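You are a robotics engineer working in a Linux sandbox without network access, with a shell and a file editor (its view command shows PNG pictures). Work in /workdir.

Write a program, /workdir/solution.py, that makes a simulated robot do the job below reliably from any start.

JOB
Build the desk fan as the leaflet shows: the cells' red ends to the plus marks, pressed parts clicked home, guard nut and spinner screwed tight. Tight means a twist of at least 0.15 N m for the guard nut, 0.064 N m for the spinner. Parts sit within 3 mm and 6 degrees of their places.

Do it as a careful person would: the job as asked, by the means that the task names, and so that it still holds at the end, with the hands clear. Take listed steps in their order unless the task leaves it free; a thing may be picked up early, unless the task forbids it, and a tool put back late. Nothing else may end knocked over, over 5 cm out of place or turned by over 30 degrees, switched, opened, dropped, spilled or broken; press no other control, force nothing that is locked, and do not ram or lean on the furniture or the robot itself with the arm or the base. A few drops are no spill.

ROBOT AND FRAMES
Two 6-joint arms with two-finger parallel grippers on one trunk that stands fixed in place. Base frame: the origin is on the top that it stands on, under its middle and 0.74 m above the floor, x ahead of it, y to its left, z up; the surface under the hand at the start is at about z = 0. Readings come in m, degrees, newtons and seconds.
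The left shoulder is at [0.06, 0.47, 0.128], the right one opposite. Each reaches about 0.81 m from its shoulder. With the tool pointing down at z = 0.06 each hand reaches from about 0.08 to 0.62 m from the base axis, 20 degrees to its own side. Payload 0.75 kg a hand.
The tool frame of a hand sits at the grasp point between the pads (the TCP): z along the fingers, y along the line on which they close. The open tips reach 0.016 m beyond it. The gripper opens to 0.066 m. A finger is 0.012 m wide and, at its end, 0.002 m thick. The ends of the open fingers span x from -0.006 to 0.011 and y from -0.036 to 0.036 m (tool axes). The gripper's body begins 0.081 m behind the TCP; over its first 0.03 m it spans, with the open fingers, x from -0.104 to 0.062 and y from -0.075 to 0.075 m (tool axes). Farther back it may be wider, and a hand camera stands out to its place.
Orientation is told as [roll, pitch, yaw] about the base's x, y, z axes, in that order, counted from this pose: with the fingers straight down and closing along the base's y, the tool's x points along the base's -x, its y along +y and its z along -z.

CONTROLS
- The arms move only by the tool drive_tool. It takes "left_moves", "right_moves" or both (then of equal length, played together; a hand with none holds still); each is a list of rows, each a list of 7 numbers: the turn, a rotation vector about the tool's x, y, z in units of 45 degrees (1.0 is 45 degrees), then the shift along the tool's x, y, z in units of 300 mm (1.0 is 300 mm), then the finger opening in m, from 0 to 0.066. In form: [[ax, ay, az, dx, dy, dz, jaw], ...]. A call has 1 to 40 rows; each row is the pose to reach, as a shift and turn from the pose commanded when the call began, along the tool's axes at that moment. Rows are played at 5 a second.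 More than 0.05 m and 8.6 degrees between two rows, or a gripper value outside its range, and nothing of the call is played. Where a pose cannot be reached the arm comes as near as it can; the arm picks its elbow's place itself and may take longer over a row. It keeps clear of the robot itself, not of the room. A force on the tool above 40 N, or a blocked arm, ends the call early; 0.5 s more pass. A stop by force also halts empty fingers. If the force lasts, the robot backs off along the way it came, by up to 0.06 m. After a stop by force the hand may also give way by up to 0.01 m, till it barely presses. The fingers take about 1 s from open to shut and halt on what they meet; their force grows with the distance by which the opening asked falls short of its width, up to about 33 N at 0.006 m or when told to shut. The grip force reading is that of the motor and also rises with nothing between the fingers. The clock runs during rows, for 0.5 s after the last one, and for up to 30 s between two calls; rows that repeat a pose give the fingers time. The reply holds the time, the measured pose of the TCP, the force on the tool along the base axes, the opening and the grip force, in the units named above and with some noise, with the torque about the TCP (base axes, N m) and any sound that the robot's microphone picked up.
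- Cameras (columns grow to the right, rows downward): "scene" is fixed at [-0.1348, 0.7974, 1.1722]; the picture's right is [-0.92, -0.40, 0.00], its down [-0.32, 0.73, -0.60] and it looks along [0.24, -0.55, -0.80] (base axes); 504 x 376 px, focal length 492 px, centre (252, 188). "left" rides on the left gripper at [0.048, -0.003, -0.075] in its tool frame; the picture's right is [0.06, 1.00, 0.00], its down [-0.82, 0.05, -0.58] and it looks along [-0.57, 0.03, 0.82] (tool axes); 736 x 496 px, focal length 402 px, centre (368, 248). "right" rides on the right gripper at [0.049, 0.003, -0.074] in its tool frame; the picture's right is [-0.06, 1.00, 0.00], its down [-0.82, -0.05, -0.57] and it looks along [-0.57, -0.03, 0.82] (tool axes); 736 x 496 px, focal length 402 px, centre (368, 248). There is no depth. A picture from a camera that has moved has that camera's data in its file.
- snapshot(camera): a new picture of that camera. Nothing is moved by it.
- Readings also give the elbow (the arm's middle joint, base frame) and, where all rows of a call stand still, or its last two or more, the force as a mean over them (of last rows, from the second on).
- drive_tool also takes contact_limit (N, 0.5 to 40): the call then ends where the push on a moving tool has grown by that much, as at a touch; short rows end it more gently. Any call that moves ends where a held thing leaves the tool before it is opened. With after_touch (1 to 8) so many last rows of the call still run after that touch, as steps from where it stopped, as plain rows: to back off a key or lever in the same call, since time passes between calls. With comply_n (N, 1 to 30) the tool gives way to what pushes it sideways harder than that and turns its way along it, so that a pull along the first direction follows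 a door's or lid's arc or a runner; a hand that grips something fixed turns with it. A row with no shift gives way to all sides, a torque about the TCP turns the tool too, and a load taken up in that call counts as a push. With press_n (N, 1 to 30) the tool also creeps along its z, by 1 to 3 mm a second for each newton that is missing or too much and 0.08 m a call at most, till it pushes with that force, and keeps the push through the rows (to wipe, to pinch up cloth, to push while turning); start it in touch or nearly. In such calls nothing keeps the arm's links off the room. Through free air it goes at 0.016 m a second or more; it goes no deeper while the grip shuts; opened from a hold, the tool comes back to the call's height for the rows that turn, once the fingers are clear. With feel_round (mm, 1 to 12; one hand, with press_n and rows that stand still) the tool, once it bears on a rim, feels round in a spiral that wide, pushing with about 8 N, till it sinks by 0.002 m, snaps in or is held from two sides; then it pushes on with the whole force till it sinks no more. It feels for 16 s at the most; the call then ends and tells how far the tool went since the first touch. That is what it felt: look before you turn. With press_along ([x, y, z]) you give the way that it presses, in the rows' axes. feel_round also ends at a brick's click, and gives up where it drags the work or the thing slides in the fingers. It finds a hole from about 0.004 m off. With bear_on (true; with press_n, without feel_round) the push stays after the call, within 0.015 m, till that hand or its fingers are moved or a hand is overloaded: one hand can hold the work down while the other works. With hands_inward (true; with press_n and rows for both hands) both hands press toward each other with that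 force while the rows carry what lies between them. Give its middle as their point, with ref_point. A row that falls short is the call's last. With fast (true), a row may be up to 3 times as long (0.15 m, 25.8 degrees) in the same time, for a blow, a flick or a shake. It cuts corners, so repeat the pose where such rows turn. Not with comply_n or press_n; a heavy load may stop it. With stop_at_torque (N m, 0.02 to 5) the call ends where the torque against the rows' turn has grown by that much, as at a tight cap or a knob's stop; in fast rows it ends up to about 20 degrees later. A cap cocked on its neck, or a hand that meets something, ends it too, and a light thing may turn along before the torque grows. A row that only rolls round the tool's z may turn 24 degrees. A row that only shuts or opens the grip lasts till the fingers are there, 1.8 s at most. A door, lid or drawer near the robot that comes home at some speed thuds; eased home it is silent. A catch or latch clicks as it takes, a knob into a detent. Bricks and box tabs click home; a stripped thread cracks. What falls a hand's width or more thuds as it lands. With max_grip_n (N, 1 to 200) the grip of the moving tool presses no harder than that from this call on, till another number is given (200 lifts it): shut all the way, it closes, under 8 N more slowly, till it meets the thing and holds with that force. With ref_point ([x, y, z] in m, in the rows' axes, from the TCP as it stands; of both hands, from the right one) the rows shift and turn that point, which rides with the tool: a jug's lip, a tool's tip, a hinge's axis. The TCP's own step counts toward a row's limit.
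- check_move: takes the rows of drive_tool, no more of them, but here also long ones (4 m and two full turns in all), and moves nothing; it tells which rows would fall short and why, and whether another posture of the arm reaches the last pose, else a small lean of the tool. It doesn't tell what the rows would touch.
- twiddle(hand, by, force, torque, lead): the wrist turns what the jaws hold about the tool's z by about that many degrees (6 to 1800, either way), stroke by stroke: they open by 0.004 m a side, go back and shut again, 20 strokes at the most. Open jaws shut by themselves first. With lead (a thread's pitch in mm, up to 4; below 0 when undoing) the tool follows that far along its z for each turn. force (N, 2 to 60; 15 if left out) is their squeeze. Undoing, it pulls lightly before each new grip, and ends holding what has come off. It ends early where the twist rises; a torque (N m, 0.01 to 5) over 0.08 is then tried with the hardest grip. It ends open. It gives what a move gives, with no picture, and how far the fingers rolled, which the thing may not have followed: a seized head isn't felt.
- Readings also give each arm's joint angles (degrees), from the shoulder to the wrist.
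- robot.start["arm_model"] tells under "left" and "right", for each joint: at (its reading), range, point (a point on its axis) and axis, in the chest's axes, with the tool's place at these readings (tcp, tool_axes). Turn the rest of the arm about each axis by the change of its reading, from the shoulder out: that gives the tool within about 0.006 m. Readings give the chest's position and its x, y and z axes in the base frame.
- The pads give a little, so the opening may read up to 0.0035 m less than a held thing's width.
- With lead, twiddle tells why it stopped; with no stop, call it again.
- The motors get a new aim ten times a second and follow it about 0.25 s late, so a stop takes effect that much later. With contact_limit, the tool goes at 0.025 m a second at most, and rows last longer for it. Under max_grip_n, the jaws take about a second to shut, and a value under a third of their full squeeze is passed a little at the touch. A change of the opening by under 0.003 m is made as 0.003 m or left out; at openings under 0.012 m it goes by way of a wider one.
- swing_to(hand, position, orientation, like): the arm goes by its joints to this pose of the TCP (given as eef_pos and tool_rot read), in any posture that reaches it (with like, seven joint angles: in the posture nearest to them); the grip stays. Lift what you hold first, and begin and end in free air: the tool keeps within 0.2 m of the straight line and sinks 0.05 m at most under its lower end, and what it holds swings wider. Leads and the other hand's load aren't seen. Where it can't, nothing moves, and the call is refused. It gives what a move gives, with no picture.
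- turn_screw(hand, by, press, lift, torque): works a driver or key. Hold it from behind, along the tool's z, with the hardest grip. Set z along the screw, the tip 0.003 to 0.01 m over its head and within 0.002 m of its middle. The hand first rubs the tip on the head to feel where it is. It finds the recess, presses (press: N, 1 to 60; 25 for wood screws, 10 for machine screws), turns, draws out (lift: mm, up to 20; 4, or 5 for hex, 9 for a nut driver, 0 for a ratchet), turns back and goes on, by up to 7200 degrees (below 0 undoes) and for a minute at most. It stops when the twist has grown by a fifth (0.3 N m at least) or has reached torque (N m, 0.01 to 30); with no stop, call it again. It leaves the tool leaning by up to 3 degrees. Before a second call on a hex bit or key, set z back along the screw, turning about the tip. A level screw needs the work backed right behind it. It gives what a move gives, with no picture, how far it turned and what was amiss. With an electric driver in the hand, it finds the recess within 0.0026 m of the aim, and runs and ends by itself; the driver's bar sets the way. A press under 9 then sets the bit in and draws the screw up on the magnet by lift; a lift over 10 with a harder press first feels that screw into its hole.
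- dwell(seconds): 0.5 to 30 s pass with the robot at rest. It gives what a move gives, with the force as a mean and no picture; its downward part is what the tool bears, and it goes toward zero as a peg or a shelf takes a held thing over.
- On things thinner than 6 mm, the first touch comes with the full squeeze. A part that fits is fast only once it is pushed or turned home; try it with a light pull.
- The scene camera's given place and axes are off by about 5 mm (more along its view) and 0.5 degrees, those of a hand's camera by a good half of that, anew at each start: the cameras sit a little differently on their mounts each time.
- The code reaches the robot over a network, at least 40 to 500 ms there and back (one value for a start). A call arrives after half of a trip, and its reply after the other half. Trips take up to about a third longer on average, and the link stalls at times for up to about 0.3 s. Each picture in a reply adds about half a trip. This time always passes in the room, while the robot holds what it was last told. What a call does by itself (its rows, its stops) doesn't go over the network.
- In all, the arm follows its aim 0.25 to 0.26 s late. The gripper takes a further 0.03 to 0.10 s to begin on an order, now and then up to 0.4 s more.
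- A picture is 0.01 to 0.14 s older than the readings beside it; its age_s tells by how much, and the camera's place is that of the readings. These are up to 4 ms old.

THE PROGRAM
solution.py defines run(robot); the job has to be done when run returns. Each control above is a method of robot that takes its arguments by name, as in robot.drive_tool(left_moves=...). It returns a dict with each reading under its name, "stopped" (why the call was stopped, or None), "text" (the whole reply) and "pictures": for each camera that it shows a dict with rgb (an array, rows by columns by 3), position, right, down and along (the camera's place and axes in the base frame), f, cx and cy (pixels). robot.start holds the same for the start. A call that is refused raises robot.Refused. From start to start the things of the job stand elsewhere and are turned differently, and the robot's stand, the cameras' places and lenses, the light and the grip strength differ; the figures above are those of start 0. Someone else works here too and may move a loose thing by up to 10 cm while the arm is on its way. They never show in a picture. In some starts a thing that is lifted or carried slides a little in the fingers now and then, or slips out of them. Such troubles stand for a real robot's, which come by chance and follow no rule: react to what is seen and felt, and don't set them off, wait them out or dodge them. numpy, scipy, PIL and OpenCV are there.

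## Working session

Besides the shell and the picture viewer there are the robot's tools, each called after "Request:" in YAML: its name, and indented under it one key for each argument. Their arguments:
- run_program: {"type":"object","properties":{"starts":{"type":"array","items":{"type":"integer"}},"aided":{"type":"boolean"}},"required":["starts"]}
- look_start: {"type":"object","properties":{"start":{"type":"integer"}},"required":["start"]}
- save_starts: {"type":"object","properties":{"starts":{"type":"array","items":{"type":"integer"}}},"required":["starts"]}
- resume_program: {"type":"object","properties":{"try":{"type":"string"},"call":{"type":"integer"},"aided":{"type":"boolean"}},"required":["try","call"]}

Start 0 reads:
clock: 0.0
left_eef_pos: [0.3373, 0.1095, 0.2159]
left_tool_rot: [0.5, 0.4, 0.1]
left_ft_force: [-0.1, -0.6, 0.2]
left_moment: [0.0, -0.02, 0.0]
left_grip_width: 0.066
left_finger_force: 0.2
left_joint angles: [52.4, 20.0, 0.0, 65.1, 0.0, 95.6, 52.4]
left_elbow: [0.1561, 0.3439, 0.3901]
right_eef_pos: [0.2827, -0.2131, 0.2945]
right_tool_rot: [-0.4, 0.3, 0.1]
right_ft_force: [0.2, -0.2, 0.0]
right_moment: [0.0, -0.05, -0.01]
right_grip_width: 0.066
right_finger_force: 0.0
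right_joint angles: [49.1, -2.0, 0.0, 79.7, 0.0, 102.9, 48.9]
right_elbow: [0.092, -0.433, 0.43]
chest position: [0.0, -0.0001, 0.1279]
chest axes: [[1.0, 0.0004, 0.0], [-0.0004, 1.0, 0.0], [0.0, 0.0, 1.0]]
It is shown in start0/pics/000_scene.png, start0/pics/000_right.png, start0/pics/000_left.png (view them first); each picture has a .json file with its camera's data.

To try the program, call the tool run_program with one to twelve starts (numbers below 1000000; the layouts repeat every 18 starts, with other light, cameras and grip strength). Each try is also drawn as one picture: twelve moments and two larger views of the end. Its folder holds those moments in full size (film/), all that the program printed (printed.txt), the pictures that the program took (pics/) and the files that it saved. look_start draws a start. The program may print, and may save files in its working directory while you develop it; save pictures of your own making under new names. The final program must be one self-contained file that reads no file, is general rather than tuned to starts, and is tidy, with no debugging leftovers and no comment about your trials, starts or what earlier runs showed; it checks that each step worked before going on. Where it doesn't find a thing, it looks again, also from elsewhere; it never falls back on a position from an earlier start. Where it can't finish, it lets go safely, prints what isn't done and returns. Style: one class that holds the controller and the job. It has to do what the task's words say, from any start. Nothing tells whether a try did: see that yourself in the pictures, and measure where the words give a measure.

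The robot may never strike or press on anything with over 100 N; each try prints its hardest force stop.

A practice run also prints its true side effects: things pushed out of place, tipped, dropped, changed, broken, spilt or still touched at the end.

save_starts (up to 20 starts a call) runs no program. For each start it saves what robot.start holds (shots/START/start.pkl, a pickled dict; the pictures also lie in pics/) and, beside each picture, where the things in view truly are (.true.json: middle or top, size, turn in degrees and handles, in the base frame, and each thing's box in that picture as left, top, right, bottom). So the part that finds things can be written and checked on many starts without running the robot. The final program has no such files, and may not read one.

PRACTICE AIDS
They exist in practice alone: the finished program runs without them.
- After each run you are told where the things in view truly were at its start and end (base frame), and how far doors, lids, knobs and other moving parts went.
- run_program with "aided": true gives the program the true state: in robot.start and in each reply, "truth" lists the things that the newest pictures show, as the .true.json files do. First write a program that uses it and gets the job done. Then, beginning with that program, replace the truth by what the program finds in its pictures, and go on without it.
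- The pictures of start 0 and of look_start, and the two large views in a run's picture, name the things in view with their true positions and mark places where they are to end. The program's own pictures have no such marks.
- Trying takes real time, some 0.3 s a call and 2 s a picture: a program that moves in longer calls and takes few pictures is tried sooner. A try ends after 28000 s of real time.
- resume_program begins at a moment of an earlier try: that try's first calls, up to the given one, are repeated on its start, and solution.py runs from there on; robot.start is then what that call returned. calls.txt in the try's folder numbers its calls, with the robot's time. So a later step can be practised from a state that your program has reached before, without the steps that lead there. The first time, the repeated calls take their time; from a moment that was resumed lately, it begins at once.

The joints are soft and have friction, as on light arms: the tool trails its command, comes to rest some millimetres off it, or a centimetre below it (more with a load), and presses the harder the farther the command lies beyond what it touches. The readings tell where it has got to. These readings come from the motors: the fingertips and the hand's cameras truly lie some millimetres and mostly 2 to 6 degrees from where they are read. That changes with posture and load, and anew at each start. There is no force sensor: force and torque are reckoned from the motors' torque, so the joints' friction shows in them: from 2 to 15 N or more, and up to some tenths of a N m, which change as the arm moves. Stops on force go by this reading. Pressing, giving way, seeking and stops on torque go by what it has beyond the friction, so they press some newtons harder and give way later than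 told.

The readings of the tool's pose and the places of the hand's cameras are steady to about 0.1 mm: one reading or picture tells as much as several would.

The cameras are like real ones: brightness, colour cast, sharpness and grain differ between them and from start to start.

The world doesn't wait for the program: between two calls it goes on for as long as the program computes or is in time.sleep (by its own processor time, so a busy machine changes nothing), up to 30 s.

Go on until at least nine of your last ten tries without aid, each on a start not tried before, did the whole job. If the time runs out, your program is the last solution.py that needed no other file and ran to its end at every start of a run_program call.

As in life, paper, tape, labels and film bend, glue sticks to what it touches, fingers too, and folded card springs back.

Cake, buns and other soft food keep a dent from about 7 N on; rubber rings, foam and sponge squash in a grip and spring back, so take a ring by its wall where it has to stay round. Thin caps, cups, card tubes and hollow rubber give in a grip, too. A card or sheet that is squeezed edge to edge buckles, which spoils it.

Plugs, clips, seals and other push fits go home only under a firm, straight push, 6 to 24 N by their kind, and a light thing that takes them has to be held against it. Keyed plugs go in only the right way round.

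```bash
cd /workdir; ls -laR . | head -50; cat start0/pics/*.json; nproc; free -g; python3 -c "import sys, numpy, scipy, cv2, PIL; print(sys.version, numpy.__version__, scipy.__version__, cv2.__version__)"; pip list 2>/dev/null
```

```text
.:
total 16
drwxr-xr-x  4 agent agent 4096 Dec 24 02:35 .
drwxr-xr-x 22 root  root  4096 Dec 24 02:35 ..
drwxr-xr-x  2 agent agent 4096 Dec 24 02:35 pics
drwxr-xr-x  3 agent agent 4096 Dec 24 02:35 start0

./pics:
total 8
drwxr-xr-x 2 agent agent 4096 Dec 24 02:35 .
drwxr-xr-x 4 agent agent 4096 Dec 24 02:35 ..

./start0:
total 12
drwxr-xr-x 3 agent agent 4096 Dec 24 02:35 .
drwxr-xr-x 4 agent agent 4096 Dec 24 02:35 ..
drwxr-xr-x 2 agent agent 4096 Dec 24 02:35 pics

./start0/pics:
total 1280
drwxr-xr-x 2 agent agent   4096 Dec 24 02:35 .
drwxr-xr-x 3 agent agent   4096 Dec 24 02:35 ..
-rw-r--r-- 1 agent agent    196 Jan  1  1970 000_left.json
-rw-r--r-- 1 agent agent 484834 Jan  1  1970 000_left.png
-rw-r--r-- 1 agent agent    200 Jan  1  1970 000_right.json
-rw-r--r-- 1 agent agent 476597 Jan  1  1970 000_right.png
-rw-r--r-- 1 agent agent    200 Jan  1  1970 000_scene.json
-rw-r--r-- 1 agent agent 321098 Jan  1  1970 000_scene.png
{"position": [0.291, 0.1057, 0.2904], "right": [-0.0608, 0.9981, 0.0095], "down": [0.8208, 0.0445, 0.5694], "along": [0.5679, 0.0423, -0.822], "f": 401.7, "cx": 368.0, "cy": 248.0, "age_s": 0.031}{"position": [0.2345, -0.2098, 0.3676], "right": [0.0573, 0.9983, -0.0083], "down": [0.8203, -0.0423, 0.5703], "along": [0.569, -0.0395, -0.8214], "f": 401.7, "cx": 368.0, "cy": 248.0, "age_s": 0.019}{"position": [-0.1348, 0.7974, 1.1722], "right": [-0.9151, -0.4032, 0.0], "down": [-0.3216, 0.7298, -0.6033], "along": [0.2433, -0.5521, -0.7975], "f": 491.5, "cx": 252.0, "cy": 188.0, "age_s": 0.066}2
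               total        used        free      shared  buff/cache   available
Mem:               3           0           3           0           0           3
Swap:              0           0           0
3.13.15 (main, Aug  5 2026, 12:25:43) [GCC 15.3.0] 2.3.5 1.16.1 4.12.0
```

View /workdir/start0/pics/000_scene.png

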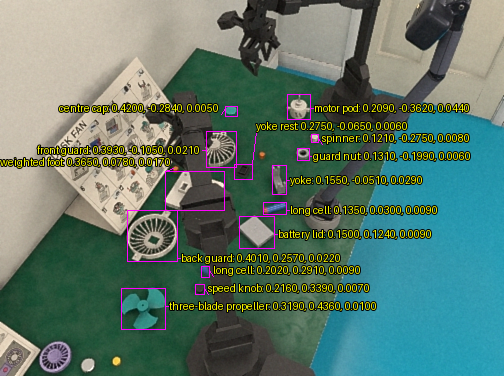

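View /workdir/start0/pics/000_left.png

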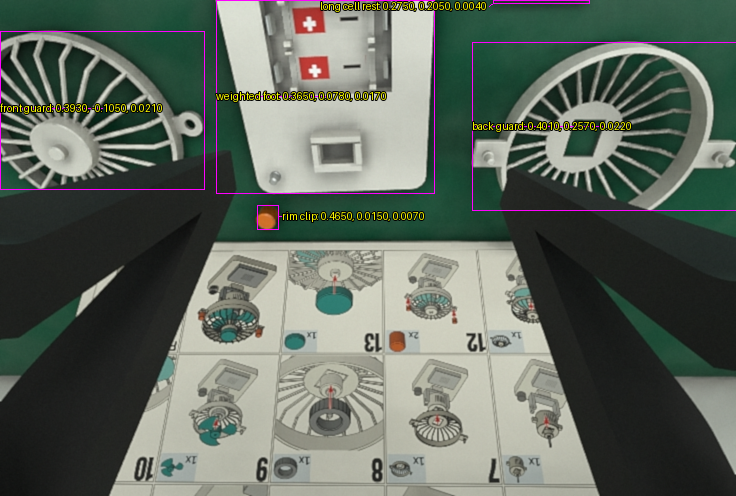

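View /workdir/start0/pics/000_right.png

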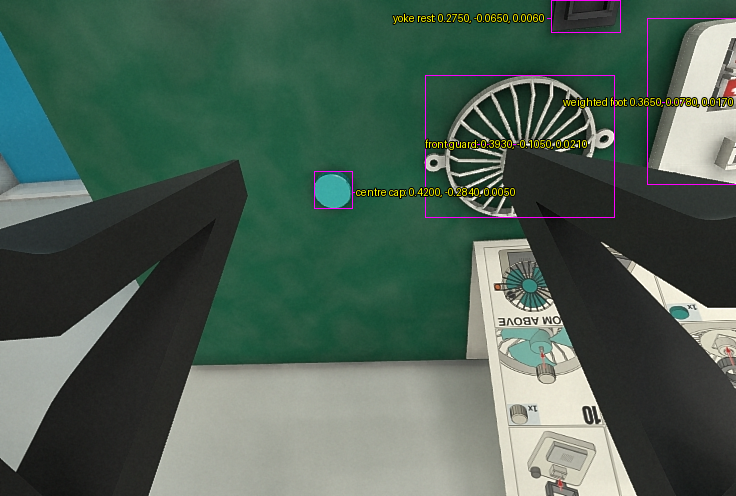

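Request:
save_starts:
  starts: [0,1,2,3,4,5,6,7,8,9,10,11,12,13,14,15,16,17]

```text
shots/0: start.pkl, pics/000_scene.true.json, pics/000_right.true.json, pics/000_left.true.json
shots/1: start.pkl, pics/000_scene.true.json, pics/000_right.true.json, pics/000_left.true.json
shots/2: start.pkl, pics/000_scene.true.json, pics/000_right.true.json, pics/000_left.true.json
shots/3: start.pkl, pics/000_scene.true.json, pics/000_right.true.json, pics/000_left.true.json
shots/4: start.pkl, pics/000_scene.true.json, pics/000_right.true.json, pics/000_left.true.json
shots/5: start.pkl, pics/000_scene.true.json, pics/000_right.true.json, pics/000_left.true.json
shots/6: start.pkl, pics/000_scene.true.json, pics/000_right.true.json, pics/000_left.true.json
shots/7: start.pkl, pics/000_scene.true.json, pics/000_right.true.json, pics/000_left.true.json
shots/8: start.pkl, pics/000_scene.true.json, pics/000_right.true.json, pics/000_left.true.json
shots/9: start.pkl, pics/000_scene.true.json, pics/000_right.true.json, pics/000_left.true.json
shots/10: start.pkl, pics/000_scene.true.json, pics/000_right.true.json, pics/000_left.true.json
shots/11: start.pkl, pics/000_scene.true.json, pics/000_right.true.json, pics/000_left.true.json
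shots/12: start.pkl, pics/000_scene.true.json, pics/000_right.true.json, pics/000_left.true.json
shots/13: start.pkl, pics/000_scene.true.json, pics/000_right.true.json, pics/000_left.true.json
shots/14: start.pkl, pics/000_scene.true.json, pics/000_right.true.json, pics/000_left.true.json
shots/15: start.pkl, pics/000_scene.true.json, pics/000_right.true.json, pics/000_left.true.json
shots/16: start.pkl, pics/000_scene.true.json, pics/000_right.true.json, pics/000_left.true.json
shots/17: start.pkl, pics/000_scene.true.json, pics/000_right.true.json, pics/000_left.true.json
```

```bash
cd /workdir; ls -R shots/0; cat shots/0/pics/000_scene.true.json; echo; cat shots/0/pics/000_left.true.json; python3 -c "
import pickle
s=pickle.load(open('shots/0/start.pkl','rb'))
for k,v in s.items():
    if k=='pictures':
        for c,p in v.items(): print(c,{a:(b if a!='rgb' else b.shape) for a,b in p.items()})
    else: print(k,repr(v))
"
```

```text
shots/0:
pics
start.pkl

shots/0/pics:
000_left.json
000_left.png
000_left.true.json
000_right.json
000_right.png
000_right.true.json
000_scene.json
000_scene.png
000_scene.true.json
{"time_s": 0.0, "things": [{"name": "weighted foot", "centre": [0.365, 0.078, 0.017], "size": [0.124, 0.136, 0.034], "yaw": -88.0, "tilt": 0, "foot_top_z": [0.0, 0.034], "box": [165, 171, 224, 210]}, {"name": "back guard", "centre": [0.401, 0.257, 0.022], "size": [0.17, 0.132, 0.045], "yaw": -91.0, "tilt": 0, "foot_top_z": [0.0, 0.045], "box": [127, 210, 177, 261]}, {"name": "three-blade propeller", "centre": [0.319, 0.436, 0.01], "size": [0.109, 0.104, 0.02], "yaw": 154.0, "tilt": 0, "foot_top_z": [0.0, 0.02], "box": [121, 288, 165, 329]}, {"name": "front guard", "centre": [0.393, -0.105, 0.021], "size": [0.171, 0.132, 0.042], "yaw": -86.0, "tilt": 0, "foot_top_z":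 [0.0, 0.042], "box": [206, 131, 236, 167]}, {"name": "long cell", "centre": [0.202, 0.291, 0.009], "size": [0.065, 0.018, 0.018], "yaw": 166.0, "tilt": 0, "foot_top_z": [0.0, 0.018], "box": [201, 266, 209, 277]}, {"name": "long cell", "centre": [0.135, 0.03, 0.009], "size": [0.065, 0.018, 0.018], "yaw": 43.0, "tilt": 0, "foot_top_z": [0.0, 0.018], "box": [263, 202, 286, 214]}, {"name": "battery lid", "centre": [0.15, 0.124, 0.009], "size": [0.08, 0.059, 0.019], "yaw": 155.0, "tilt": 0, "foot_top_z": [0.0, 0.019], "box": [239, 216, 274, 248]}, {"name": "speed knob", "centre": [0.216, 0.339, 0.007], "size": [0.022, 0.022, 0.014], "yaw": 164.0, "tilt": 0, "foot_top_z": [0.0, 0.014], "box": [195, 284, 204, 294]}, {"name": "yoke", "centre": [0.155, -0.051, 0.029], "size": [0.07, 0.022, 0.059], "yaw": -52.0, "tilt": 0, "foot_top_z": [0.0, 0.059], "box": [272, 165, 286, 194]}, {"name": "motor pod", "centre": [0.209, -0.362, 0.044], "size": [0.074, 0.052, 0.088], "yaw": 18.0, "tilt": 0, "foot_top_z": [0.0, 0.088], "box": [287, 94, 310, 119]}, {"name": "guard nut", "centre": [0.131, -0.199, 0.006], "size": [0.038, 0.038, 0.011], "yaw": -144.0, "tilt": 0, "foot_top_z": [0.0, 0.011], "box": [297, 148, 309, 160]}, {"name": "spinner", "centre": [0.121, -0.275, 0.008], "size": [0.022, 0.022, 0.016], "yaw": 92.0, "tilt": 0, "foot_top_z": [0.0, 0.016], "box": [311, 134, 318, 142]}, {"name": "rim clip", "centre": [0.465, 0.015, 0.007], "size": [0.015, 0.015, 0.014], "yaw": 144.0, "tilt": 0, "foot_top_z": [0.0, 0.014]}, {"name": "centre cap", "centre": [0.42, -0.284, 0.005], "size": [0.038, 0.038, 0.01], "yaw": 126.0, "tilt": 0, "foot_top_z": [0.0, 0.01], "box": [225, 106, 237, 116]}, {"name": "long cell rest", "centre": [0.275, 0.205, 0.004], "size": [0.057, 0.08, 0.008], "yaw": -90.0,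 "tilt": 0, "foot_top_z": [0.0, 0.008]}, {"name": "yoke rest", "centre": [0.275, -0.065, 0.006], "size": [0.048, 0.04, 0.012], "yaw": -90.0, "tilt": 0, "foot_top_z": [0.0, 0.012], "box": [234, 164, 252, 179]}]}
{"time_s": 0.0, "things": [{"name": "weighted foot", "centre": [0.365, 0.078, 0.017], "size": [0.124, 0.136, 0.034], "yaw": -88.0, "tilt": 0, "foot_top_z": [0.0, 0.034], "box": [216, 0, 434, 193]}, {"name": "back guard", "centre": [0.401, 0.257, 0.022], "size": [0.17, 0.132, 0.045], "yaw": -91.0, "tilt": 0, "foot_top_z": [0.0, 0.045], "box": [472, 42, 736, 210]}, {"name": "three-blade propeller", "centre": [0.319, 0.436, 0.01], "size": [0.109, 0.104, 0.02], "yaw": 154.0, "tilt": 0, "foot_top_z": [0.0, 0.02]}, {"name": "front guard", "centre": [0.393, -0.105, 0.021], "size": [0.171, 0.132, 0.042], "yaw": -86.0, "tilt": 0, "foot_top_z": [0.0, 0.042], "box": [0, 31, 204, 189]}, {"name": "long cell", "centre": [0.202, 0.291, 0.009], "size": [0.065, 0.018, 0.018], "yaw": 166.0, "tilt": 0, "foot_top_z": [0.0, 0.018]}, {"name": "long cell", "centre": [0.135, 0.03, 0.009], "size": [0.065, 0.018, 0.018], "yaw": 43.0, "tilt": 0, "foot_top_z": [0.0, 0.018]}, {"name": "battery lid", "centre": [0.15, 0.124, 0.009], "size": [0.08, 0.059, 0.019], "yaw": 155.0, "tilt": 0, "foot_top_z": [0.0, 0.019]}, {"name": "speed knob", "centre": [0.216, 0.339, 0.007], "size": [0.022, 0.022, 0.014], "yaw": 164.0, "tilt": 0, "foot_top_z": [0.0, 0.014]}, {"name": "yoke", "centre": [0.155, -0.051, 0.029], "size": [0.07, 0.022, 0.059], "yaw": -52.0, "tilt": 0, "foot_top_z": [0.0, 0.059]}, {"name": "motor pod", "centre": [0.209, -0.362, 0.044], "size": [0.074, 0.052, 0.088], "yaw": 18.0, "tilt": 0, "foot_top_z": [0.0, 0.088]}, {"name": "guard nut", "centre": [0.131, -0.199, 0.006], "size": [0.038,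 0.038, 0.011], "yaw": -144.0, "tilt": 0, "foot_top_z": [0.0, 0.011]}, {"name": "spinner", "centre": [0.121, -0.275, 0.008], "size": [0.022, 0.022, 0.016], "yaw": 92.0, "tilt": 0, "foot_top_z": [0.0, 0.016]}, {"name": "rim clip", "centre": [0.465, 0.015, 0.007], "size": [0.015, 0.015, 0.014], "yaw": 144.0, "tilt": 0, "foot_top_z": [0.0, 0.014], "box": [257, 205, 278, 229]}, {"name": "centre cap", "centre": [0.42, -0.284, 0.005], "size": [0.038, 0.038, 0.01], "yaw": 126.0, "tilt": 0, "foot_top_z": [0.0, 0.01]}, {"name": "long cell rest", "centre": [0.275, 0.205, 0.004], "size": [0.057, 0.08, 0.008], "yaw": -90.0, "tilt": 0, "foot_top_z": [0.0, 0.008], "box": [493, 0, 589, 3]}, {"name": "yoke rest", "centre": [0.275, -0.065, 0.006], "size": [0.048, 0.04, 0.012], "yaw": -90.0, "tilt": 0, "foot_top_z": [0.0, 0.012]}]}stopped None
text 'clock: 0.0\nleft_eef_pos: [0.3373, 0.1095, 0.2159]\nleft_tool_rot: [0.5, 0.4, 0.1]\nleft_ft_force: [-0.1, -0.6, 0.2]\nleft_moment: [0.0, -0.02, 0.0]\nleft_grip_width: 0.066\nleft_finger_force: 0.2\nleft_joint angles: [52.4, 20.0, 0.0, 65.1, 0.0, 95.6, 52.4]\nleft_elbow: [0.1561, 0.3439, 0.3901]\nright_eef_pos: [0.2827, -0.2131, 0.2945]\nright_tool_rot: [-0.4, 0.3, 0.1]\nright_ft_force: [0.2, -0.2, 0.0]\nright_moment: [0.0, -0.05, -0.01]\nright_grip_width: 0.066\nright_finger_force: 0.0\nright_joint angles: [49.1, -2.0, 0.0, 79.7, 0.0, 102.9, 48.9]\nright_elbow: [0.092, -0.433, 0.43]\nchest position: [0.0, -0.0001, 0.1279]\nchest axes: [[1.0, 0.0004, 0.0], [-0.0004, 1.0, 0.0], [0.0, 0.0, 1.0]]'
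clock 0.0
left_eef_pos [0.3373, 0.1095, 0.2159]
left_tool_rot [0.5, 0.4, 0.1]
left_ft_force [-0.1, -0.6, 0.2]
left_moment [0.0, -0.02, 0.0]
left_grip_width 0.066
left_finger_force 0.2
left_joint angles [52.4, 20.0, 0.0, 65.1, 0.0, 95.6, 52.4]
left_elbow [0.1561, 0.3439, 0.3901]
right_eef_pos [0.2827, -0.2131, 0.2945]
right_tool_rot [-0.4, 0.3, 0.1]
right_ft_force [0.2, -0.2, 0.0]
right_moment [0.0, -0.05, -0.01]
right_grip_width 0.066
right_finger_force 0.0
right_joint angles [49.1, -2.0, 0.0, 79.7, 0.0, 102.9, 48.9]
right_elbow [0.092, -0.433, 0.43]
chest position [0.0, -0.0001, 0.1279]
chest axes [[1.0, 0.0004, 0.0], [-0.0004, 1.0, 0.0], [0.0, 0.0, 1.0]]
scene {'position': array([-0.1348,  0.7974,  1.1722]), 'right': array([-0.9151, -0.4032,  0.    ]), 'down': array([-0.3216,  0.7298, -0.6033]), 'along': array([ 0.2433, -0.5521, -0.7975]), 'f': 491.5, 'cx': 252.0, 'cy': 188.0, 'age_s': 0.066, 'rgb': (376, 504, 3)}
right {'position': array([ 0.2345, -0.2098,  0.3676]), 'right': array([ 0.0573,  0.9983, -0.0083]), 'down': array([ 0.8203, -0.0423,  0.5703]), 'along': array([ 0.569 , -0.0395, -0.8214]), 'f': 401.7, 'cx': 368.0, 'cy': 248.0, 'age_s': 0.019, 'rgb': (496, 736, 3)}
left {'position': array([0.291 , 0.1057, 0.2904]), 'right': array([-0.0608,  0.9981,  0.0095]), 'down': array([0.8208, 0.0445, 0.5694]), 'along': array([ 0.5679,  0.0423, -0.822 ]), 'f': 401.7, 'cx': 368.0, 'cy': 248.0, 'age_s': 0.031, 'rgb': (496, 736, 3)}
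arm_model {'left': {'at': [52.44, 19.99, 0.0, 65.05, 0.02, 95.65, 52.44], 'range': [[-175.0, 175.0], [-104.0, 70.0], [0.0, 0.0], [2.0, 178.0], [-175.0, 175.0], [-105.0, 126.0], [-175.0, 175.0]], 'point': [[0.06, 0.47, -0.048], [0.06, 0.47, 0.0], [0.06, 0.47, 0.0], [0.1566, 0.3444, 0.2616], [0.2781, 0.1864, 0.2789], [0.3388, 0.1074, 0.2876], [0.338, 0.1084, 0.1828]], 'axis': [[0.0, 0.0, -1.0], [0.7927, 0.6096, 0.0], [0.0, 0.0, 0.0], [0.7927, 0.6096, 0.0], [-0.6074, 0.7897, -0.0865], [0.7927, 0.6096, -0.0004], [0.0076, -0.0093, 0.9999]], 'slides': [False, False, False, False, False, False, False], 'tcp': [0.3374, 0.1093, 0.0878], 'tool_axes': [[-1.0, -0.0008, 0.0068], [-0.0007, 1.0, 0.0093], [-0.0068, 0.0093, -0.9999]]}, 'right': {'at': [49.06, -2.03, 0.0, 79.67, -0.01, 102.93, 48.89], 'range': [[-175.0, 175.0], [-104.0, 70.0], [0.0, 0.0], [2.0, 178.0], [-175.0, 175.0], [-105.0, 126.0], [-175.0, 175.0]], 'point': [[0.06, -0.47, -0.048], [0.06, -0.47, 0.0], [0.06, -0.47, 0.0], [0.092, -0.4331, 0.302], [0.2201, -0.2855, 0.3447], [0.2841, -0.2117, 0.3661], [0.2834, -0.2125, 0.2614]], 'axis': [[0.0, 0.0, 1.0], [-0.7554, 0.6553, 0.0], [0.0, 0.0, 0.0], [-0.7554, 0.6553, 0.0], [0.6401, 0.7379, 0.214], [-0.7554, 0.6553, -0.0001], [-0.0065, -0.0077, -0.9999]], 'slides': [False, False, False, False, False, False, False], 'tcp': [0.2828, -0.2132, 0.1664], 'tool_axes': [[-1.0, -0.0021, 0.0058], [-0.0022, 1.0, -0.0077], [-0.0057, -0.0077, -1.0]]}}
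```

```bash
cd /workdir; mkdir -p dev; cat > dev/mont.py <<'E'
import sys,cv2,numpy as np
def mont(files,cols,scale=1.0,labels=None):
    ims=[cv2.imread(f) if isinstance(f,str) else f for f in files]
    ims=[cv2.resize(i,None,fx=scale,fy=scale,interpolation=cv2.INTER_AREA if scale<1 else cv2.INTER_CUBIC) for i in ims]
    h=max(i.shape[0] for i in ims); w=max(i.shape[1] for i in ims)
    rows=(len(ims)+cols-1)//cols
    M=np.zeros((rows*h,cols*w,3),np.uint8)
    for k,i in enumerate(ims):
        r,c=divmod(k,cols); M[r*h:r*h+i.shape[0],c*w:c*w+i.shape[1]]=i
        if labels: cv2.putText(M,str(labels[k]),(c*w+4,r*h+16),cv2.FONT_HERSHEY_SIMPLEX,0.5,(0,255,255),1)
    return M
if __name__=='__main__':
    out,cols,scale=sys.argv[1],int(sys.argv[2]),float(sys.argv[3])
    fs=sys.argv[4:]
    cv2.imwrite(out,mont(fs,cols,scale,['/'.join(f.split('/')[-3:]) for f in fs]))
E
python3 dev/mont.py dev/m1.png 3 1.0 $(for i in 0 1 2 3 4 5 6 7 8; do echo shots/$i/pics/000_scene.png; done)
python3 dev/mont.py dev/m2.png 3 1.0 $(for i in 9 10 11 12 13 14 15 16 17; do echo shots/$i/pics/000_scene.png; done)
python3 - <<'E'
import json
for i in range(18):
    print('---',i)
    for t in json.load(open(f'shots/{i}/pics/000_scene.true.json'))['things']:
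        if i<4 or 1: print(f"{t['name'][:14]:14s}",t['centre'],t['size'] if i<3 else '',t['yaw'],t['tilt'] or '',end=' | ' if i>=3 else '\n')
    print()
    if i==5: break
E
```

```text
--- 0
weighted foot  [0.365, 0.078, 0.017] [0.124, 0.136, 0.034] -88.0 
back guard     [0.401, 0.257, 0.022] [0.17, 0.132, 0.045] -91.0 
three-blade pr [0.319, 0.436, 0.01] [0.109, 0.104, 0.02] 154.0 
front guard    [0.393, -0.105, 0.021] [0.171, 0.132, 0.042] -86.0 
long cell      [0.202, 0.291, 0.009] [0.065, 0.018, 0.018] 166.0 
long cell      [0.135, 0.03, 0.009] [0.065, 0.018, 0.018] 43.0 
battery lid    [0.15, 0.124, 0.009] [0.08, 0.059, 0.019] 155.0 
speed knob     [0.216, 0.339, 0.007] [0.022, 0.022, 0.014] 164.0 
yoke           [0.155, -0.051, 0.029] [0.07, 0.022, 0.059] -52.0 
motor pod      [0.209, -0.362, 0.044] [0.074, 0.052, 0.088] 18.0 
guard nut      [0.131, -0.199, 0.006] [0.038, 0.038, 0.011] -144.0 
spinner        [0.121, -0.275, 0.008] [0.022, 0.022, 0.016] 92.0 
rim clip       [0.465, 0.015, 0.007] [0.015, 0.015, 0.014] 144.0 
centre cap     [0.42, -0.284, 0.005] [0.038, 0.038, 0.01] 126.0 
long cell rest [0.275, 0.205, 0.004] [0.057, 0.08, 0.008] -90.0 
yoke rest      [0.275, -0.065, 0.006] [0.048, 0.04, 0.012] -90.0 

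--- 1
weighted foot  [0.365, 0.08, 0.017] [0.124, 0.136, 0.034] -87.0 
back guard     [0.415, 0.255, 0.022] [0.17, 0.132, 0.045] -90.0 
three-blade pr [0.492, 0.446, 0.01] [0.109, 0.104, 0.02] -124.0 
front guard    [0.415, -0.115, 0.021] [0.171, 0.132, 0.042] -90.0 
long cell      [0.21, -0.132, 0.009] [0.065, 0.018, 0.018] 143.0 
long cell      [0.268, 0.359, 0.009] [0.065, 0.018, 0.018] 100.0 
battery lid    [0.208, 0.068, 0.009] [0.08, 0.059, 0.019] -46.0 
speed knob     [0.172, 0.219, 0.007] [0.022, 0.022, 0.014] 117.0 
yoke           [0.515, -0.281, 0.029] [0.07, 0.022, 0.059] 164.0 
motor pod      [0.294, -0.215, 0.044] [0.074, 0.052, 0.088] 99.0 
guard nut      [0.489, -0.388, 0.006] [0.038, 0.038, 0.011] -138.0 
spinner        [0.393, -0.243, 0.008] [0.022, 0.022, 0.016] -105.0 
rim clip       [0.214, -0.309, 0.007] [0.015, 0.015, 0.014] -2.0 
rim clip       [0.435, -0.264, 0.007] [0.015, 0.015, 0.014] -15.0 
centre cap     [0.158, -0.205, 0.005] [0.038, 0.038, 0.01] -63.0 
long cell rest [0.275, 0.205, 0.004] [0.057, 0.08, 0.008] -90.0 

--- 2
weighted foot  [0.243, 0.025, 0.017] [0.124, 0.136, 0.034] 66.0 
back guard     [0.415, 0.205, 0.022] [0.17, 0.132, 0.045] -90.0 
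three-blade pr [0.542, 0.433, 0.01] [0.109, 0.104, 0.02] 103.0 
front guard    [0.398, -0.169, 0.021] [0.171, 0.132, 0.042] -87.0 
long cell      [0.21, 0.385, 0.009] [0.065, 0.018, 0.018] 10.0 
long cell      [0.341, 0.364, 0.009] [0.065, 0.018, 0.018] 178.0 
battery lid    [0.125, 0.17, 0.009] [0.08, 0.059, 0.019] 4.0 
speed knob     [0.445, 0.352, 0.007] [0.022, 0.022, 0.014] -139.0 
yoke           [0.426, 0.071, 0.029] [0.07, 0.022, 0.059] 157.0 
motor pod      [0.338, -0.326, 0.044] [0.074, 0.052, 0.088] 0.0 
guard nut      [0.392, -0.402, 0.006] [0.038, 0.038, 0.011] 171.0 
spinner        [0.529, -0.3, 0.008] [0.022, 0.022, 0.016] 127.0 
centre cap     [0.523, -0.403, 0.005] [0.038, 0.038, 0.01] 89.0 
long cell rest [0.275, 0.155, 0.004] [0.057, 0.08, 0.008] -90.0 
desk fan leafl [0.589, 0.02, 0.133] [0.42, 0.193, 0.265] -90.0 
yoke rest      [0.275, -0.115, 0.006] [0.048, 0.04, 0.012] -90.0 

--- 3
weighted foot  [0.242, 0.069, 0.017]  125.0  | back guard     [0.412, 0.263, 0.022]  -89.0  | three-blade pr [0.436, 0.449, 0.01]  33.0  | front guard    [0.402, -0.126, 0.021]  -90.0  | long cell      [0.065, 0.123, 0.009]  89.0  | long cell      [0.175, 0.224, 0.009]  -67.0 43 | battery lid    [0.078, 0.275, 0.009]  -35.0  | speed knob     [0.217, 0.358, 0.007]  -47.0  | yoke           [0.229, -0.326, 0.029]  -77.0  | motor pod      [0.44, 0.107, 0.044]  -73.0  | guard nut      [0.069, -0.15, 0.006]  -21.0  | spinner        [0.169, -0.052, 0.008]  101.0  | rim clip       [0.399, -0.268, 0.007]  -111.0  | centre cap     [0.259, -0.171, 0.005]  85.0  | yoke rest      [0.275, -0.065, 0.006]  -90.0  | long cell rest [0.284, 0.211, 0.004]  -85.0  | 
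--- 4
weighted foot  [0.329, 0.073, 0.017]  83.0  | back guard     [0.415, 0.255, 0.022]  -90.0  | three-blade pr [0.316, 0.471, 0.01]  -84.0  | front guard    [0.382, -0.102, 0.021]  -86.0  | long cell      [0.104, 0.201, 0.009]  167.0  | long cell      [0.2, 0.137, 0.009]  -23.0  | battery lid    [0.107, 0.285, 0.009]  -97.0  | speed knob     [0.442, 0.139, 0.007]  112.0  | yoke           [0.389, -0.25, 0.029]  -173.0  | motor pod      [0.298, -0.269, 0.044]  -111.0  | guard nut      [0.216, -0.155, 0.006]  -6.0  | spinner        [0.384, -0.319, 0.008]  -83.0  | rim clip       [0.33, -0.339, 0.007]  -152.0  | rim clip       [0.485, -0.207, 0.007]  -155.0  | centre cap     [0.547, -0.205, 0.005]  -38.0  | yoke rest      [0.275, -0.065, 0.006]  -90.0  | 
--- 5
weighted foot  [0.15, 0.071, 0.017]  6.0  | back guard     [0.406, 0.25, 0.022]  -89.0  | three-blade pr [0.326, 0.472, 0.01]  86.0  | front guard    [0.415, -0.115, 0.021]  -90.0  | long cell      [0.213, 0.499, 0.009]  -108.0  | long cell      [0.181, 0.234, 0.009]  -121.0  | battery lid    [0.426, 0.077, 0.009]  -105.0  | speed knob     [0.233, 0.382, 0.007]  -114.0  | yoke           [0.317, 0.072, 0.029]  4.0  | motor pod      [0.335, -0.258, 0.044]  -101.0  | guard nut      [0.599, -0.236, 0.006]  -115.0  | spinner        [0.287, -0.392, 0.008]  151.0  | rim clip       [0.324, -0.344, 0.007]  96.0  | rim clip       [0.549, -0.228, 0.007]  -178.0  | centre cap     [0.387, -0.427, 0.005]  -112.0  | desk fan leafl [0.589, 0.07, 0.133]  -90.0  | 
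```

View /workdir/dev/m1.png

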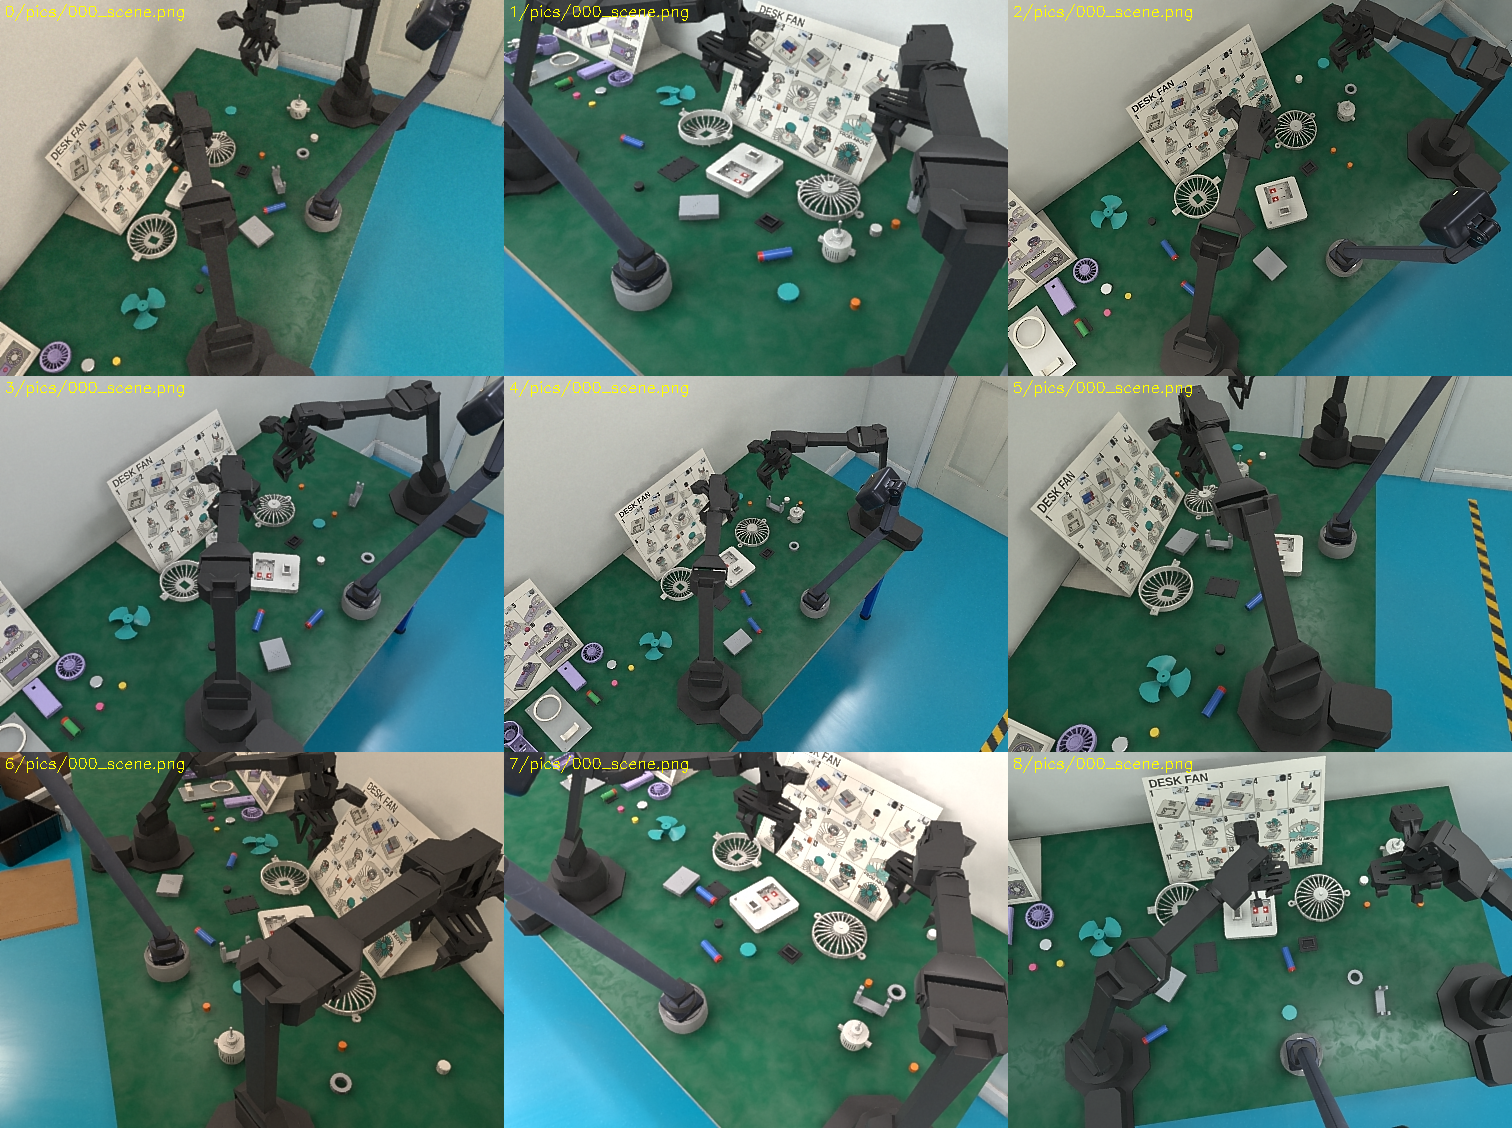

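View /workdir/dev/m2.png

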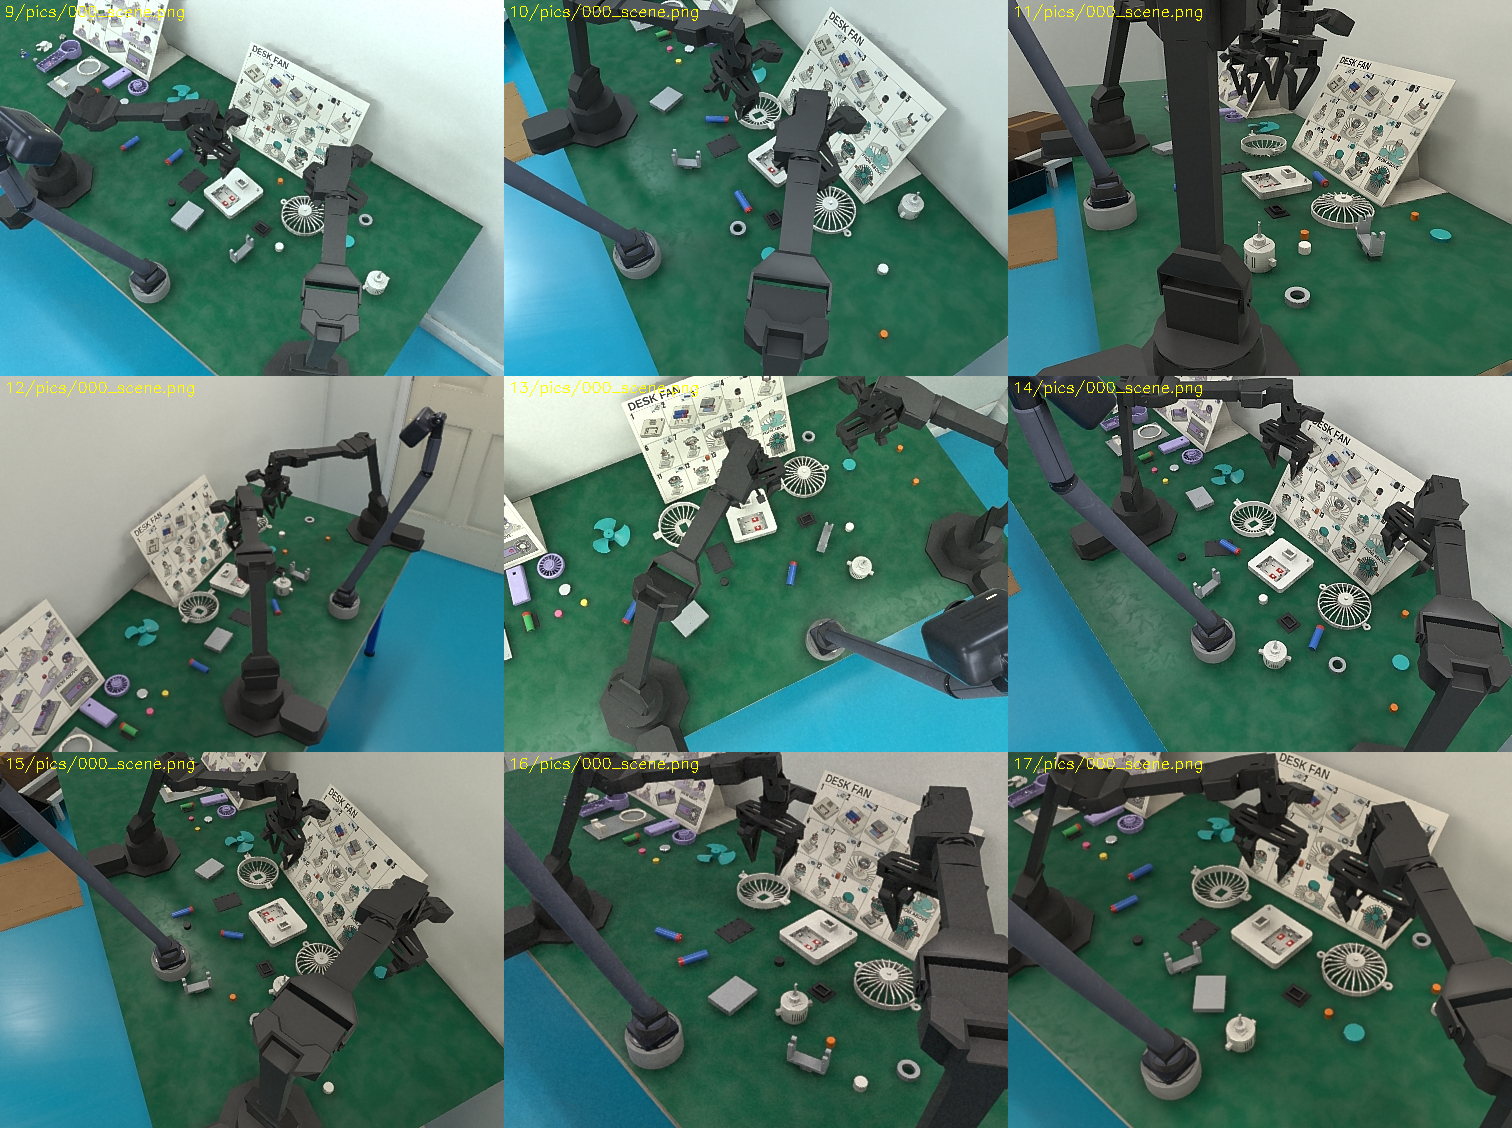

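```bash
cd /workdir; python3 - <<'E'
import json,collections,numpy as np,cv2,pickle
D=collections.defaultdict(list)
ims=[]
for i in range(18):
    seen=[]
    for c in ['scene','left','right']:
        for t in json.load(open(f'shots/{i}/pics/000_{c}.true.json'))['things']:
            k=(t['name'],tuple(t['centre']))
            if k not in [s[0] for s in seen]: seen.append((k,t))
    im=np.full((380,560,3),255,np.uint8)
    P=lambda x,y:(int(280-y*480),int(350-x*480))
    for k,t in seen:
        D[t['name']].append((i,t['centre'][0],t['centre'][1],t['yaw'],t['tilt']))
        a=np.radians(t['yaw']);R=np.array([[np.cos(a),-np.sin(a)],[np.sin(a),np.cos(a)]])
        pts=np.array([[1,1],[1,-1],[-1,-1],[-1,1]])*np.array(t['size'][:2])/2@R.T+t['centre'][:2]
        cv2.polylines(im,[np.array([P(*p) for p in pts])],True,(200,0,0))
        cv2.line(im,P(*t['centre'][:2]),P(*((pts[0]+pts[1])/2)),(0,0,255))
        cv2.putText(im,''.join(w[:3] for w in t['name'].split()),P(*t['centre'][:2]),0,0.35,(0,0,0))
    for y in(.47,-.47): cv2.circle(im,P(.06,y),45,(100,100,100))
    cv2.circle(im,P(0,0),20,(100,100,100))
    cv2.putText(im,str(i),(5,20),0,0.7,(0,0,0))
    ims.append(im)
    s=pickle.load(open(f'shots/{i}/start.pkl','rb'))
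    print(i,s['left_eef_pos'],s['right_eef_pos'],s['chest position'],s['arm_model']['left']['point'][0],s['pictures']['left']['f'],s['pictures']['right']['f'],s['pictures']['left']['rgb'].shape,s['pictures']['scene']['f'],s['pictures']['scene']['position'])
for k,v in D.items():
    v=np.array(v); print(k,len(v),v[:,1].min(),v[:,1].max(),v[:,2].min(),v[:,2].max(),v[:,4].max())
for k in ['weighted foot','desk fan leaflet','back guard','front guard','long cell rest','yoke rest']:
    print(k,D[k])
import sys; sys.path.insert(0,'dev'); from mont import mont
cv2.imwrite('dev/m1.png',mont(ims[:9],3)); cv2.imwrite('dev/m2.png',mont(ims[9:],3))
E
```

```text
0 [0.3373, 0.1095, 0.2159] [0.2827, -0.2131, 0.2945] [0.0, -0.0001, 0.1279] [0.06, 0.47, -0.048] 401.7 401.7 (496, 736, 3) 491.5 [-0.1348  0.7974  1.1722]
1 [0.3411, 0.0961, 0.2146] [0.339, -0.2916, 0.2398] [-0.0001, -0.0001, 0.128] [0.06, 0.47, -0.048] 401.7 401.7 (496, 736, 3) 516.5 [-0.3237 -0.5396  0.7472]
2 [0.3521, 0.0415, 0.2157] [0.388, -0.3468, 0.2182] [-0.0001, -0.0, 0.1281] [0.06, 0.47, -0.048] 401.7 401.7 (496, 736, 3) 516.5 [-0.1151  0.3906  1.4623]
3 [0.3232, 0.1454, 0.2162] [0.3328, -0.1205, 0.2165] [0.0001, -0.0001, 0.1281] [0.06, 0.47, -0.048] 401.7 401.7 (496, 736, 3) 516.5 [-0.2845  0.7988  1.1751]
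4 [0.3458, 0.0798, 0.2529] [0.3634, -0.2078, 0.2172] [-0.0001, 0.0, 0.1281] [0.06, 0.47, -0.048] 401.7 401.7 (496, 736, 3) 516.5 [-0.4426  0.8229  1.5804]
5 [0.3515, 0.0469, 0.2151] [0.3209, -0.2687, 0.2714] [-0.0001, -0.0001, 0.1279] [0.06, 0.47, -0.048] 401.7 401.7 (496, 736, 3) 387.1 [0.0521 0.7933 0.7906]
6 [0.3509, 0.049, 0.2145] [0.3941, -0.3458, 0.2565] [-0.0002, -0.0001, 0.128] [0.06, 0.47, -0.048] 401.7 401.7 (496, 736, 3) 474.0 [-0.0533 -0.7776  0.817 ]
7 [0.3442, 0.0845, 0.216] [0.3981, -0.2582, 0.2166] [-0.0001, -0.0001, 0.1279] [0.06, 0.47, -0.048] 401.7 401.7 (496, 736, 3) 445.5 [-0.2085 -0.4056  0.8943]
8 [0.3476, 0.0684, 0.216] [0.2838, -0.2118, 0.3222] [-0.0001, 0.0002, 0.1279] [0.06, 0.47, -0.048] 401.7 401.7 (496, 736, 3) 446.5 [-0.0058  0.0966  1.1402]
9 [0.2897, 0.0177, 0.2146] [0.3369, -0.3062, 0.2691] [-0.0001, -0.0001, 0.128] [0.06, 0.47, -0.048] 401.7 401.7 (496, 736, 3) 516.5 [-0.2892 -0.5862  1.2612]
10 [0.3279, 0.134, 0.2154] [0.327, -0.1375, 0.2594] [0.0001, 0.0002, 0.1281] [0.06, 0.47, -0.048] 401.7 401.7 (496, 736, 3) 432.5 [ 0.0123 -0.5023  0.9299]
11 [0.3417, 0.0945, 0.2149] [0.2924, -0.2004, 0.2722] [0.0002, -0.0, 0.1281] [0.06, 0.47, -0.048] 401.7 401.7 (496, 736, 3) 432.7 [-0.0374 -0.845   0.4348]
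12 [0.3369, 0.1095, 0.2149] [0.3309, -0.1266, 0.2155] [-0.0001, 0.0001, 0.128] [0.06, 0.47, -0.048] 401.7 401.7 (496, 736, 3) 516.5 [-0.356   1.235   1.2446]
13 [0.3521, 0.0441, 0.2135] [0.3398, -0.2436, 0.2636] [0.0002, 0.0001, 0.1279] [0.06, 0.47, -0.048] 401.7 401.7 (496, 736, 3) 422.9 [-0.0821  0.2343  1.0943]
14 [0.3706, 0.1945, 0.2161] [0.3692, -0.1979, 0.2162] [0.0, -0.0, 0.1281] [0.06, 0.47, -0.048] 401.7 401.7 (496, 736, 3) 428.8 [-0.2251 -0.457   0.897 ]
15 [0.3492, 0.0601, 0.2151] [0.3839, -0.3159, 0.2176] [0.0001, 0.0001, 0.1278] [0.06, 0.47, -0.048] 401.7 401.7 (496, 736, 3) 373.6 [-0.0291 -0.5992  0.8594]
16 [0.3468, 0.0747, 0.2149] [0.3162, -0.2741, 0.2675] [-0.0, -0.0001, 0.1279] [0.06, 0.47, -0.048] 401.7 401.7 (496, 736, 3) 495.7 [-0.2504 -0.5329  0.7368]
17 [0.3465, 0.0745, 0.2156] [0.3076, -0.1757, 0.2505] [0.0001, 0.0001, 0.128] [0.06, 0.47, -0.048] 401.7 401.7 (496, 736, 3) 516.5 [-0.2396 -0.4019  0.8281]
weighted foot 18 0.15 0.444 0.002 0.082 0.0
back guard 18 0.315 0.465 0.205 0.263 0.0
three-blade propeller 18 0.316 0.579 0.402 0.482 0.0
front guard 18 0.315 0.515 -0.272 -0.102 0.0
long cell 35 0.065 0.493 -0.14 0.499 43.0
battery lid 18 0.061 0.426 -0.006 0.437 0.0
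speed knob 15 0.08 0.445 0.005 0.423 0.0
yoke 18 0.039 0.515 -0.326 0.187 0.0
motor pod 18 0.071 0.627 -0.458 0.107 0.0
guard nut 18 0.069 0.599 -0.407 -0.046 0.0
spinner 18 0.121 0.556 -0.454 0.024 0.0
rim clip 29 0.052 0.574 -0.477 0.015 0.0
centre cap 18 0.104 0.604 -0.427 0.013 0.0
long cell rest 14 0.225 0.325 0.155 0.211 0.0
yoke rest 8 0.275 0.325 -0.115 -0.065 0.0
desk fan leaflet 7 0.49 0.639 0.02 0.074 0.0
weighted foot [(0, 0.365, 0.078, -88.0, 0), (1, 0.365, 0.08, -87.0, 0), (2, 0.243, 0.025, 66.0, 0), (3, 0.242, 0.069, 125.0, 0), (4, 0.329, 0.073, 83.0, 0), (5, 0.15, 0.071, 6.0, 0), (6, 0.307, 0.025, -97.0, 0), (7, 0.338, 0.08, 80.0, 0), (8, 0.373, 0.076, -4.0, 0), (9, 0.365, 0.026, -98.0, 0), (10, 0.435, 0.082, -80.0, 0), (11, 0.384, 0.011, -90.0, 0), (12, 0.392, 0.068, -88.0, 0), (13, 0.403, 0.028, -98.0, 0), (14, 0.274, 0.082, -83.0, 0), (15, 0.325, 0.013, -174.0, 0), (16, 0.444, 0.002, -93.0, 0), (17, 0.365, 0.07, -4.0, 0)]
desk fan leaflet [(2, 0.589, 0.02, -90.0, 0), (5, 0.589, 0.07, -90.0, 0), (6, 0.539, 0.02, -90.0, 0), (11, 0.639, 0.02, -90.0, 0), (12, 0.589, 0.07, -90.0, 0), (14, 0.49, 0.074, -90.0, 0), (15, 0.539, 0.02, -90.0, 0)]
back guard [(0, 0.401, 0.257, -91.0, 0), (1, 0.415, 0.255, -90.0, 0), (2, 0.415, 0.205, -90.0, 0), (3, 0.412, 0.263, -89.0, 0), (4, 0.415, 0.255, -90.0, 0), (5, 0.406, 0.25, -89.0, 0), (6, 0.365, 0.205, -90.0, 0), (7, 0.415, 0.255, -90.0, 0), (8, 0.415, 0.255, -90.0, 0), (9, 0.465, 0.205, -90.0, 0), (10, 0.465, 0.255, -90.0, 0), (11, 0.455, 0.238, -88.0, 0), (12, 0.415, 0.255, -90.0, 0), (13, 0.451, 0.209, -87.0, 0), (14, 0.315, 0.255, -90.0, 0), (15, 0.356, 0.215, -89.0, 0), (16, 0.465, 0.205, -90.0, 0), (17, 0.403, 0.256, -87.0, 0)]
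front guard [(0, 0.393, -0.105, -86.0, 0), (1, 0.415, -0.115, -90.0, 0), (2, 0.398, -0.169, -87.0, 0), (3, 0.402, -0.126, -90.0, 0), (4, 0.382, -0.102, -86.0, 0), (5, 0.415, -0.115, -90.0, 0), (6, 0.349, -0.196, -97.0, 0), (7, 0.398, -0.117, -98.0, 0), (8, 0.397, -0.116, 94.0, 0), (9, 0.437, -0.183, -92.0, 0), (10, 0.456, -0.11, 91.0, 0), (11, 0.451, -0.173, -97.0, 0), (12, 0.515, -0.272, -166.0, 0), (13, 0.452, -0.17, -89.0, 0), (14, 0.315, -0.115, -90.0, 0), (15, 0.365, -0.165, -90.0, 0), (16, 0.438, -0.193, -95.0, 0), (17, 0.403, -0.118, -83.0, 0)]
long cell rest [(0, 0.275, 0.205, -90.0, 0), (1, 0.275, 0.205, -90.0, 0), (2, 0.275, 0.155, -90.0, 0), (3, 0.284, 0.211, -85.0, 0), (7, 0.275, 0.205, -90.0, 0), (8, 0.275, 0.205, -90.0, 0), (9, 0.325, 0.155, -90.0, 0), (10, 0.325, 0.205, -90.0, 0), (11, 0.325, 0.155, -90.0, 0), (12, 0.275, 0.205, -90.0, 0), (13, 0.325, 0.155, -90.0, 0), (15, 0.225, 0.155, -90.0, 0), (16, 0.325, 0.155, -90.0, 0), (17, 0.275, 0.205, -90.0, 0)]
yoke rest [(0, 0.275, -0.065, -90.0, 0), (2, 0.275, -0.115, -90.0, 0), (3, 0.275, -0.065, -90.0, 0), (4, 0.275, -0.065, -90.0, 0), (8, 0.275, -0.065, -90.0, 0), (9, 0.325, -0.115, -90.0, 0), (11, 0.325, -0.115, -90.0, 0), (12, 0.275, -0.065, -90.0, 0)]
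```

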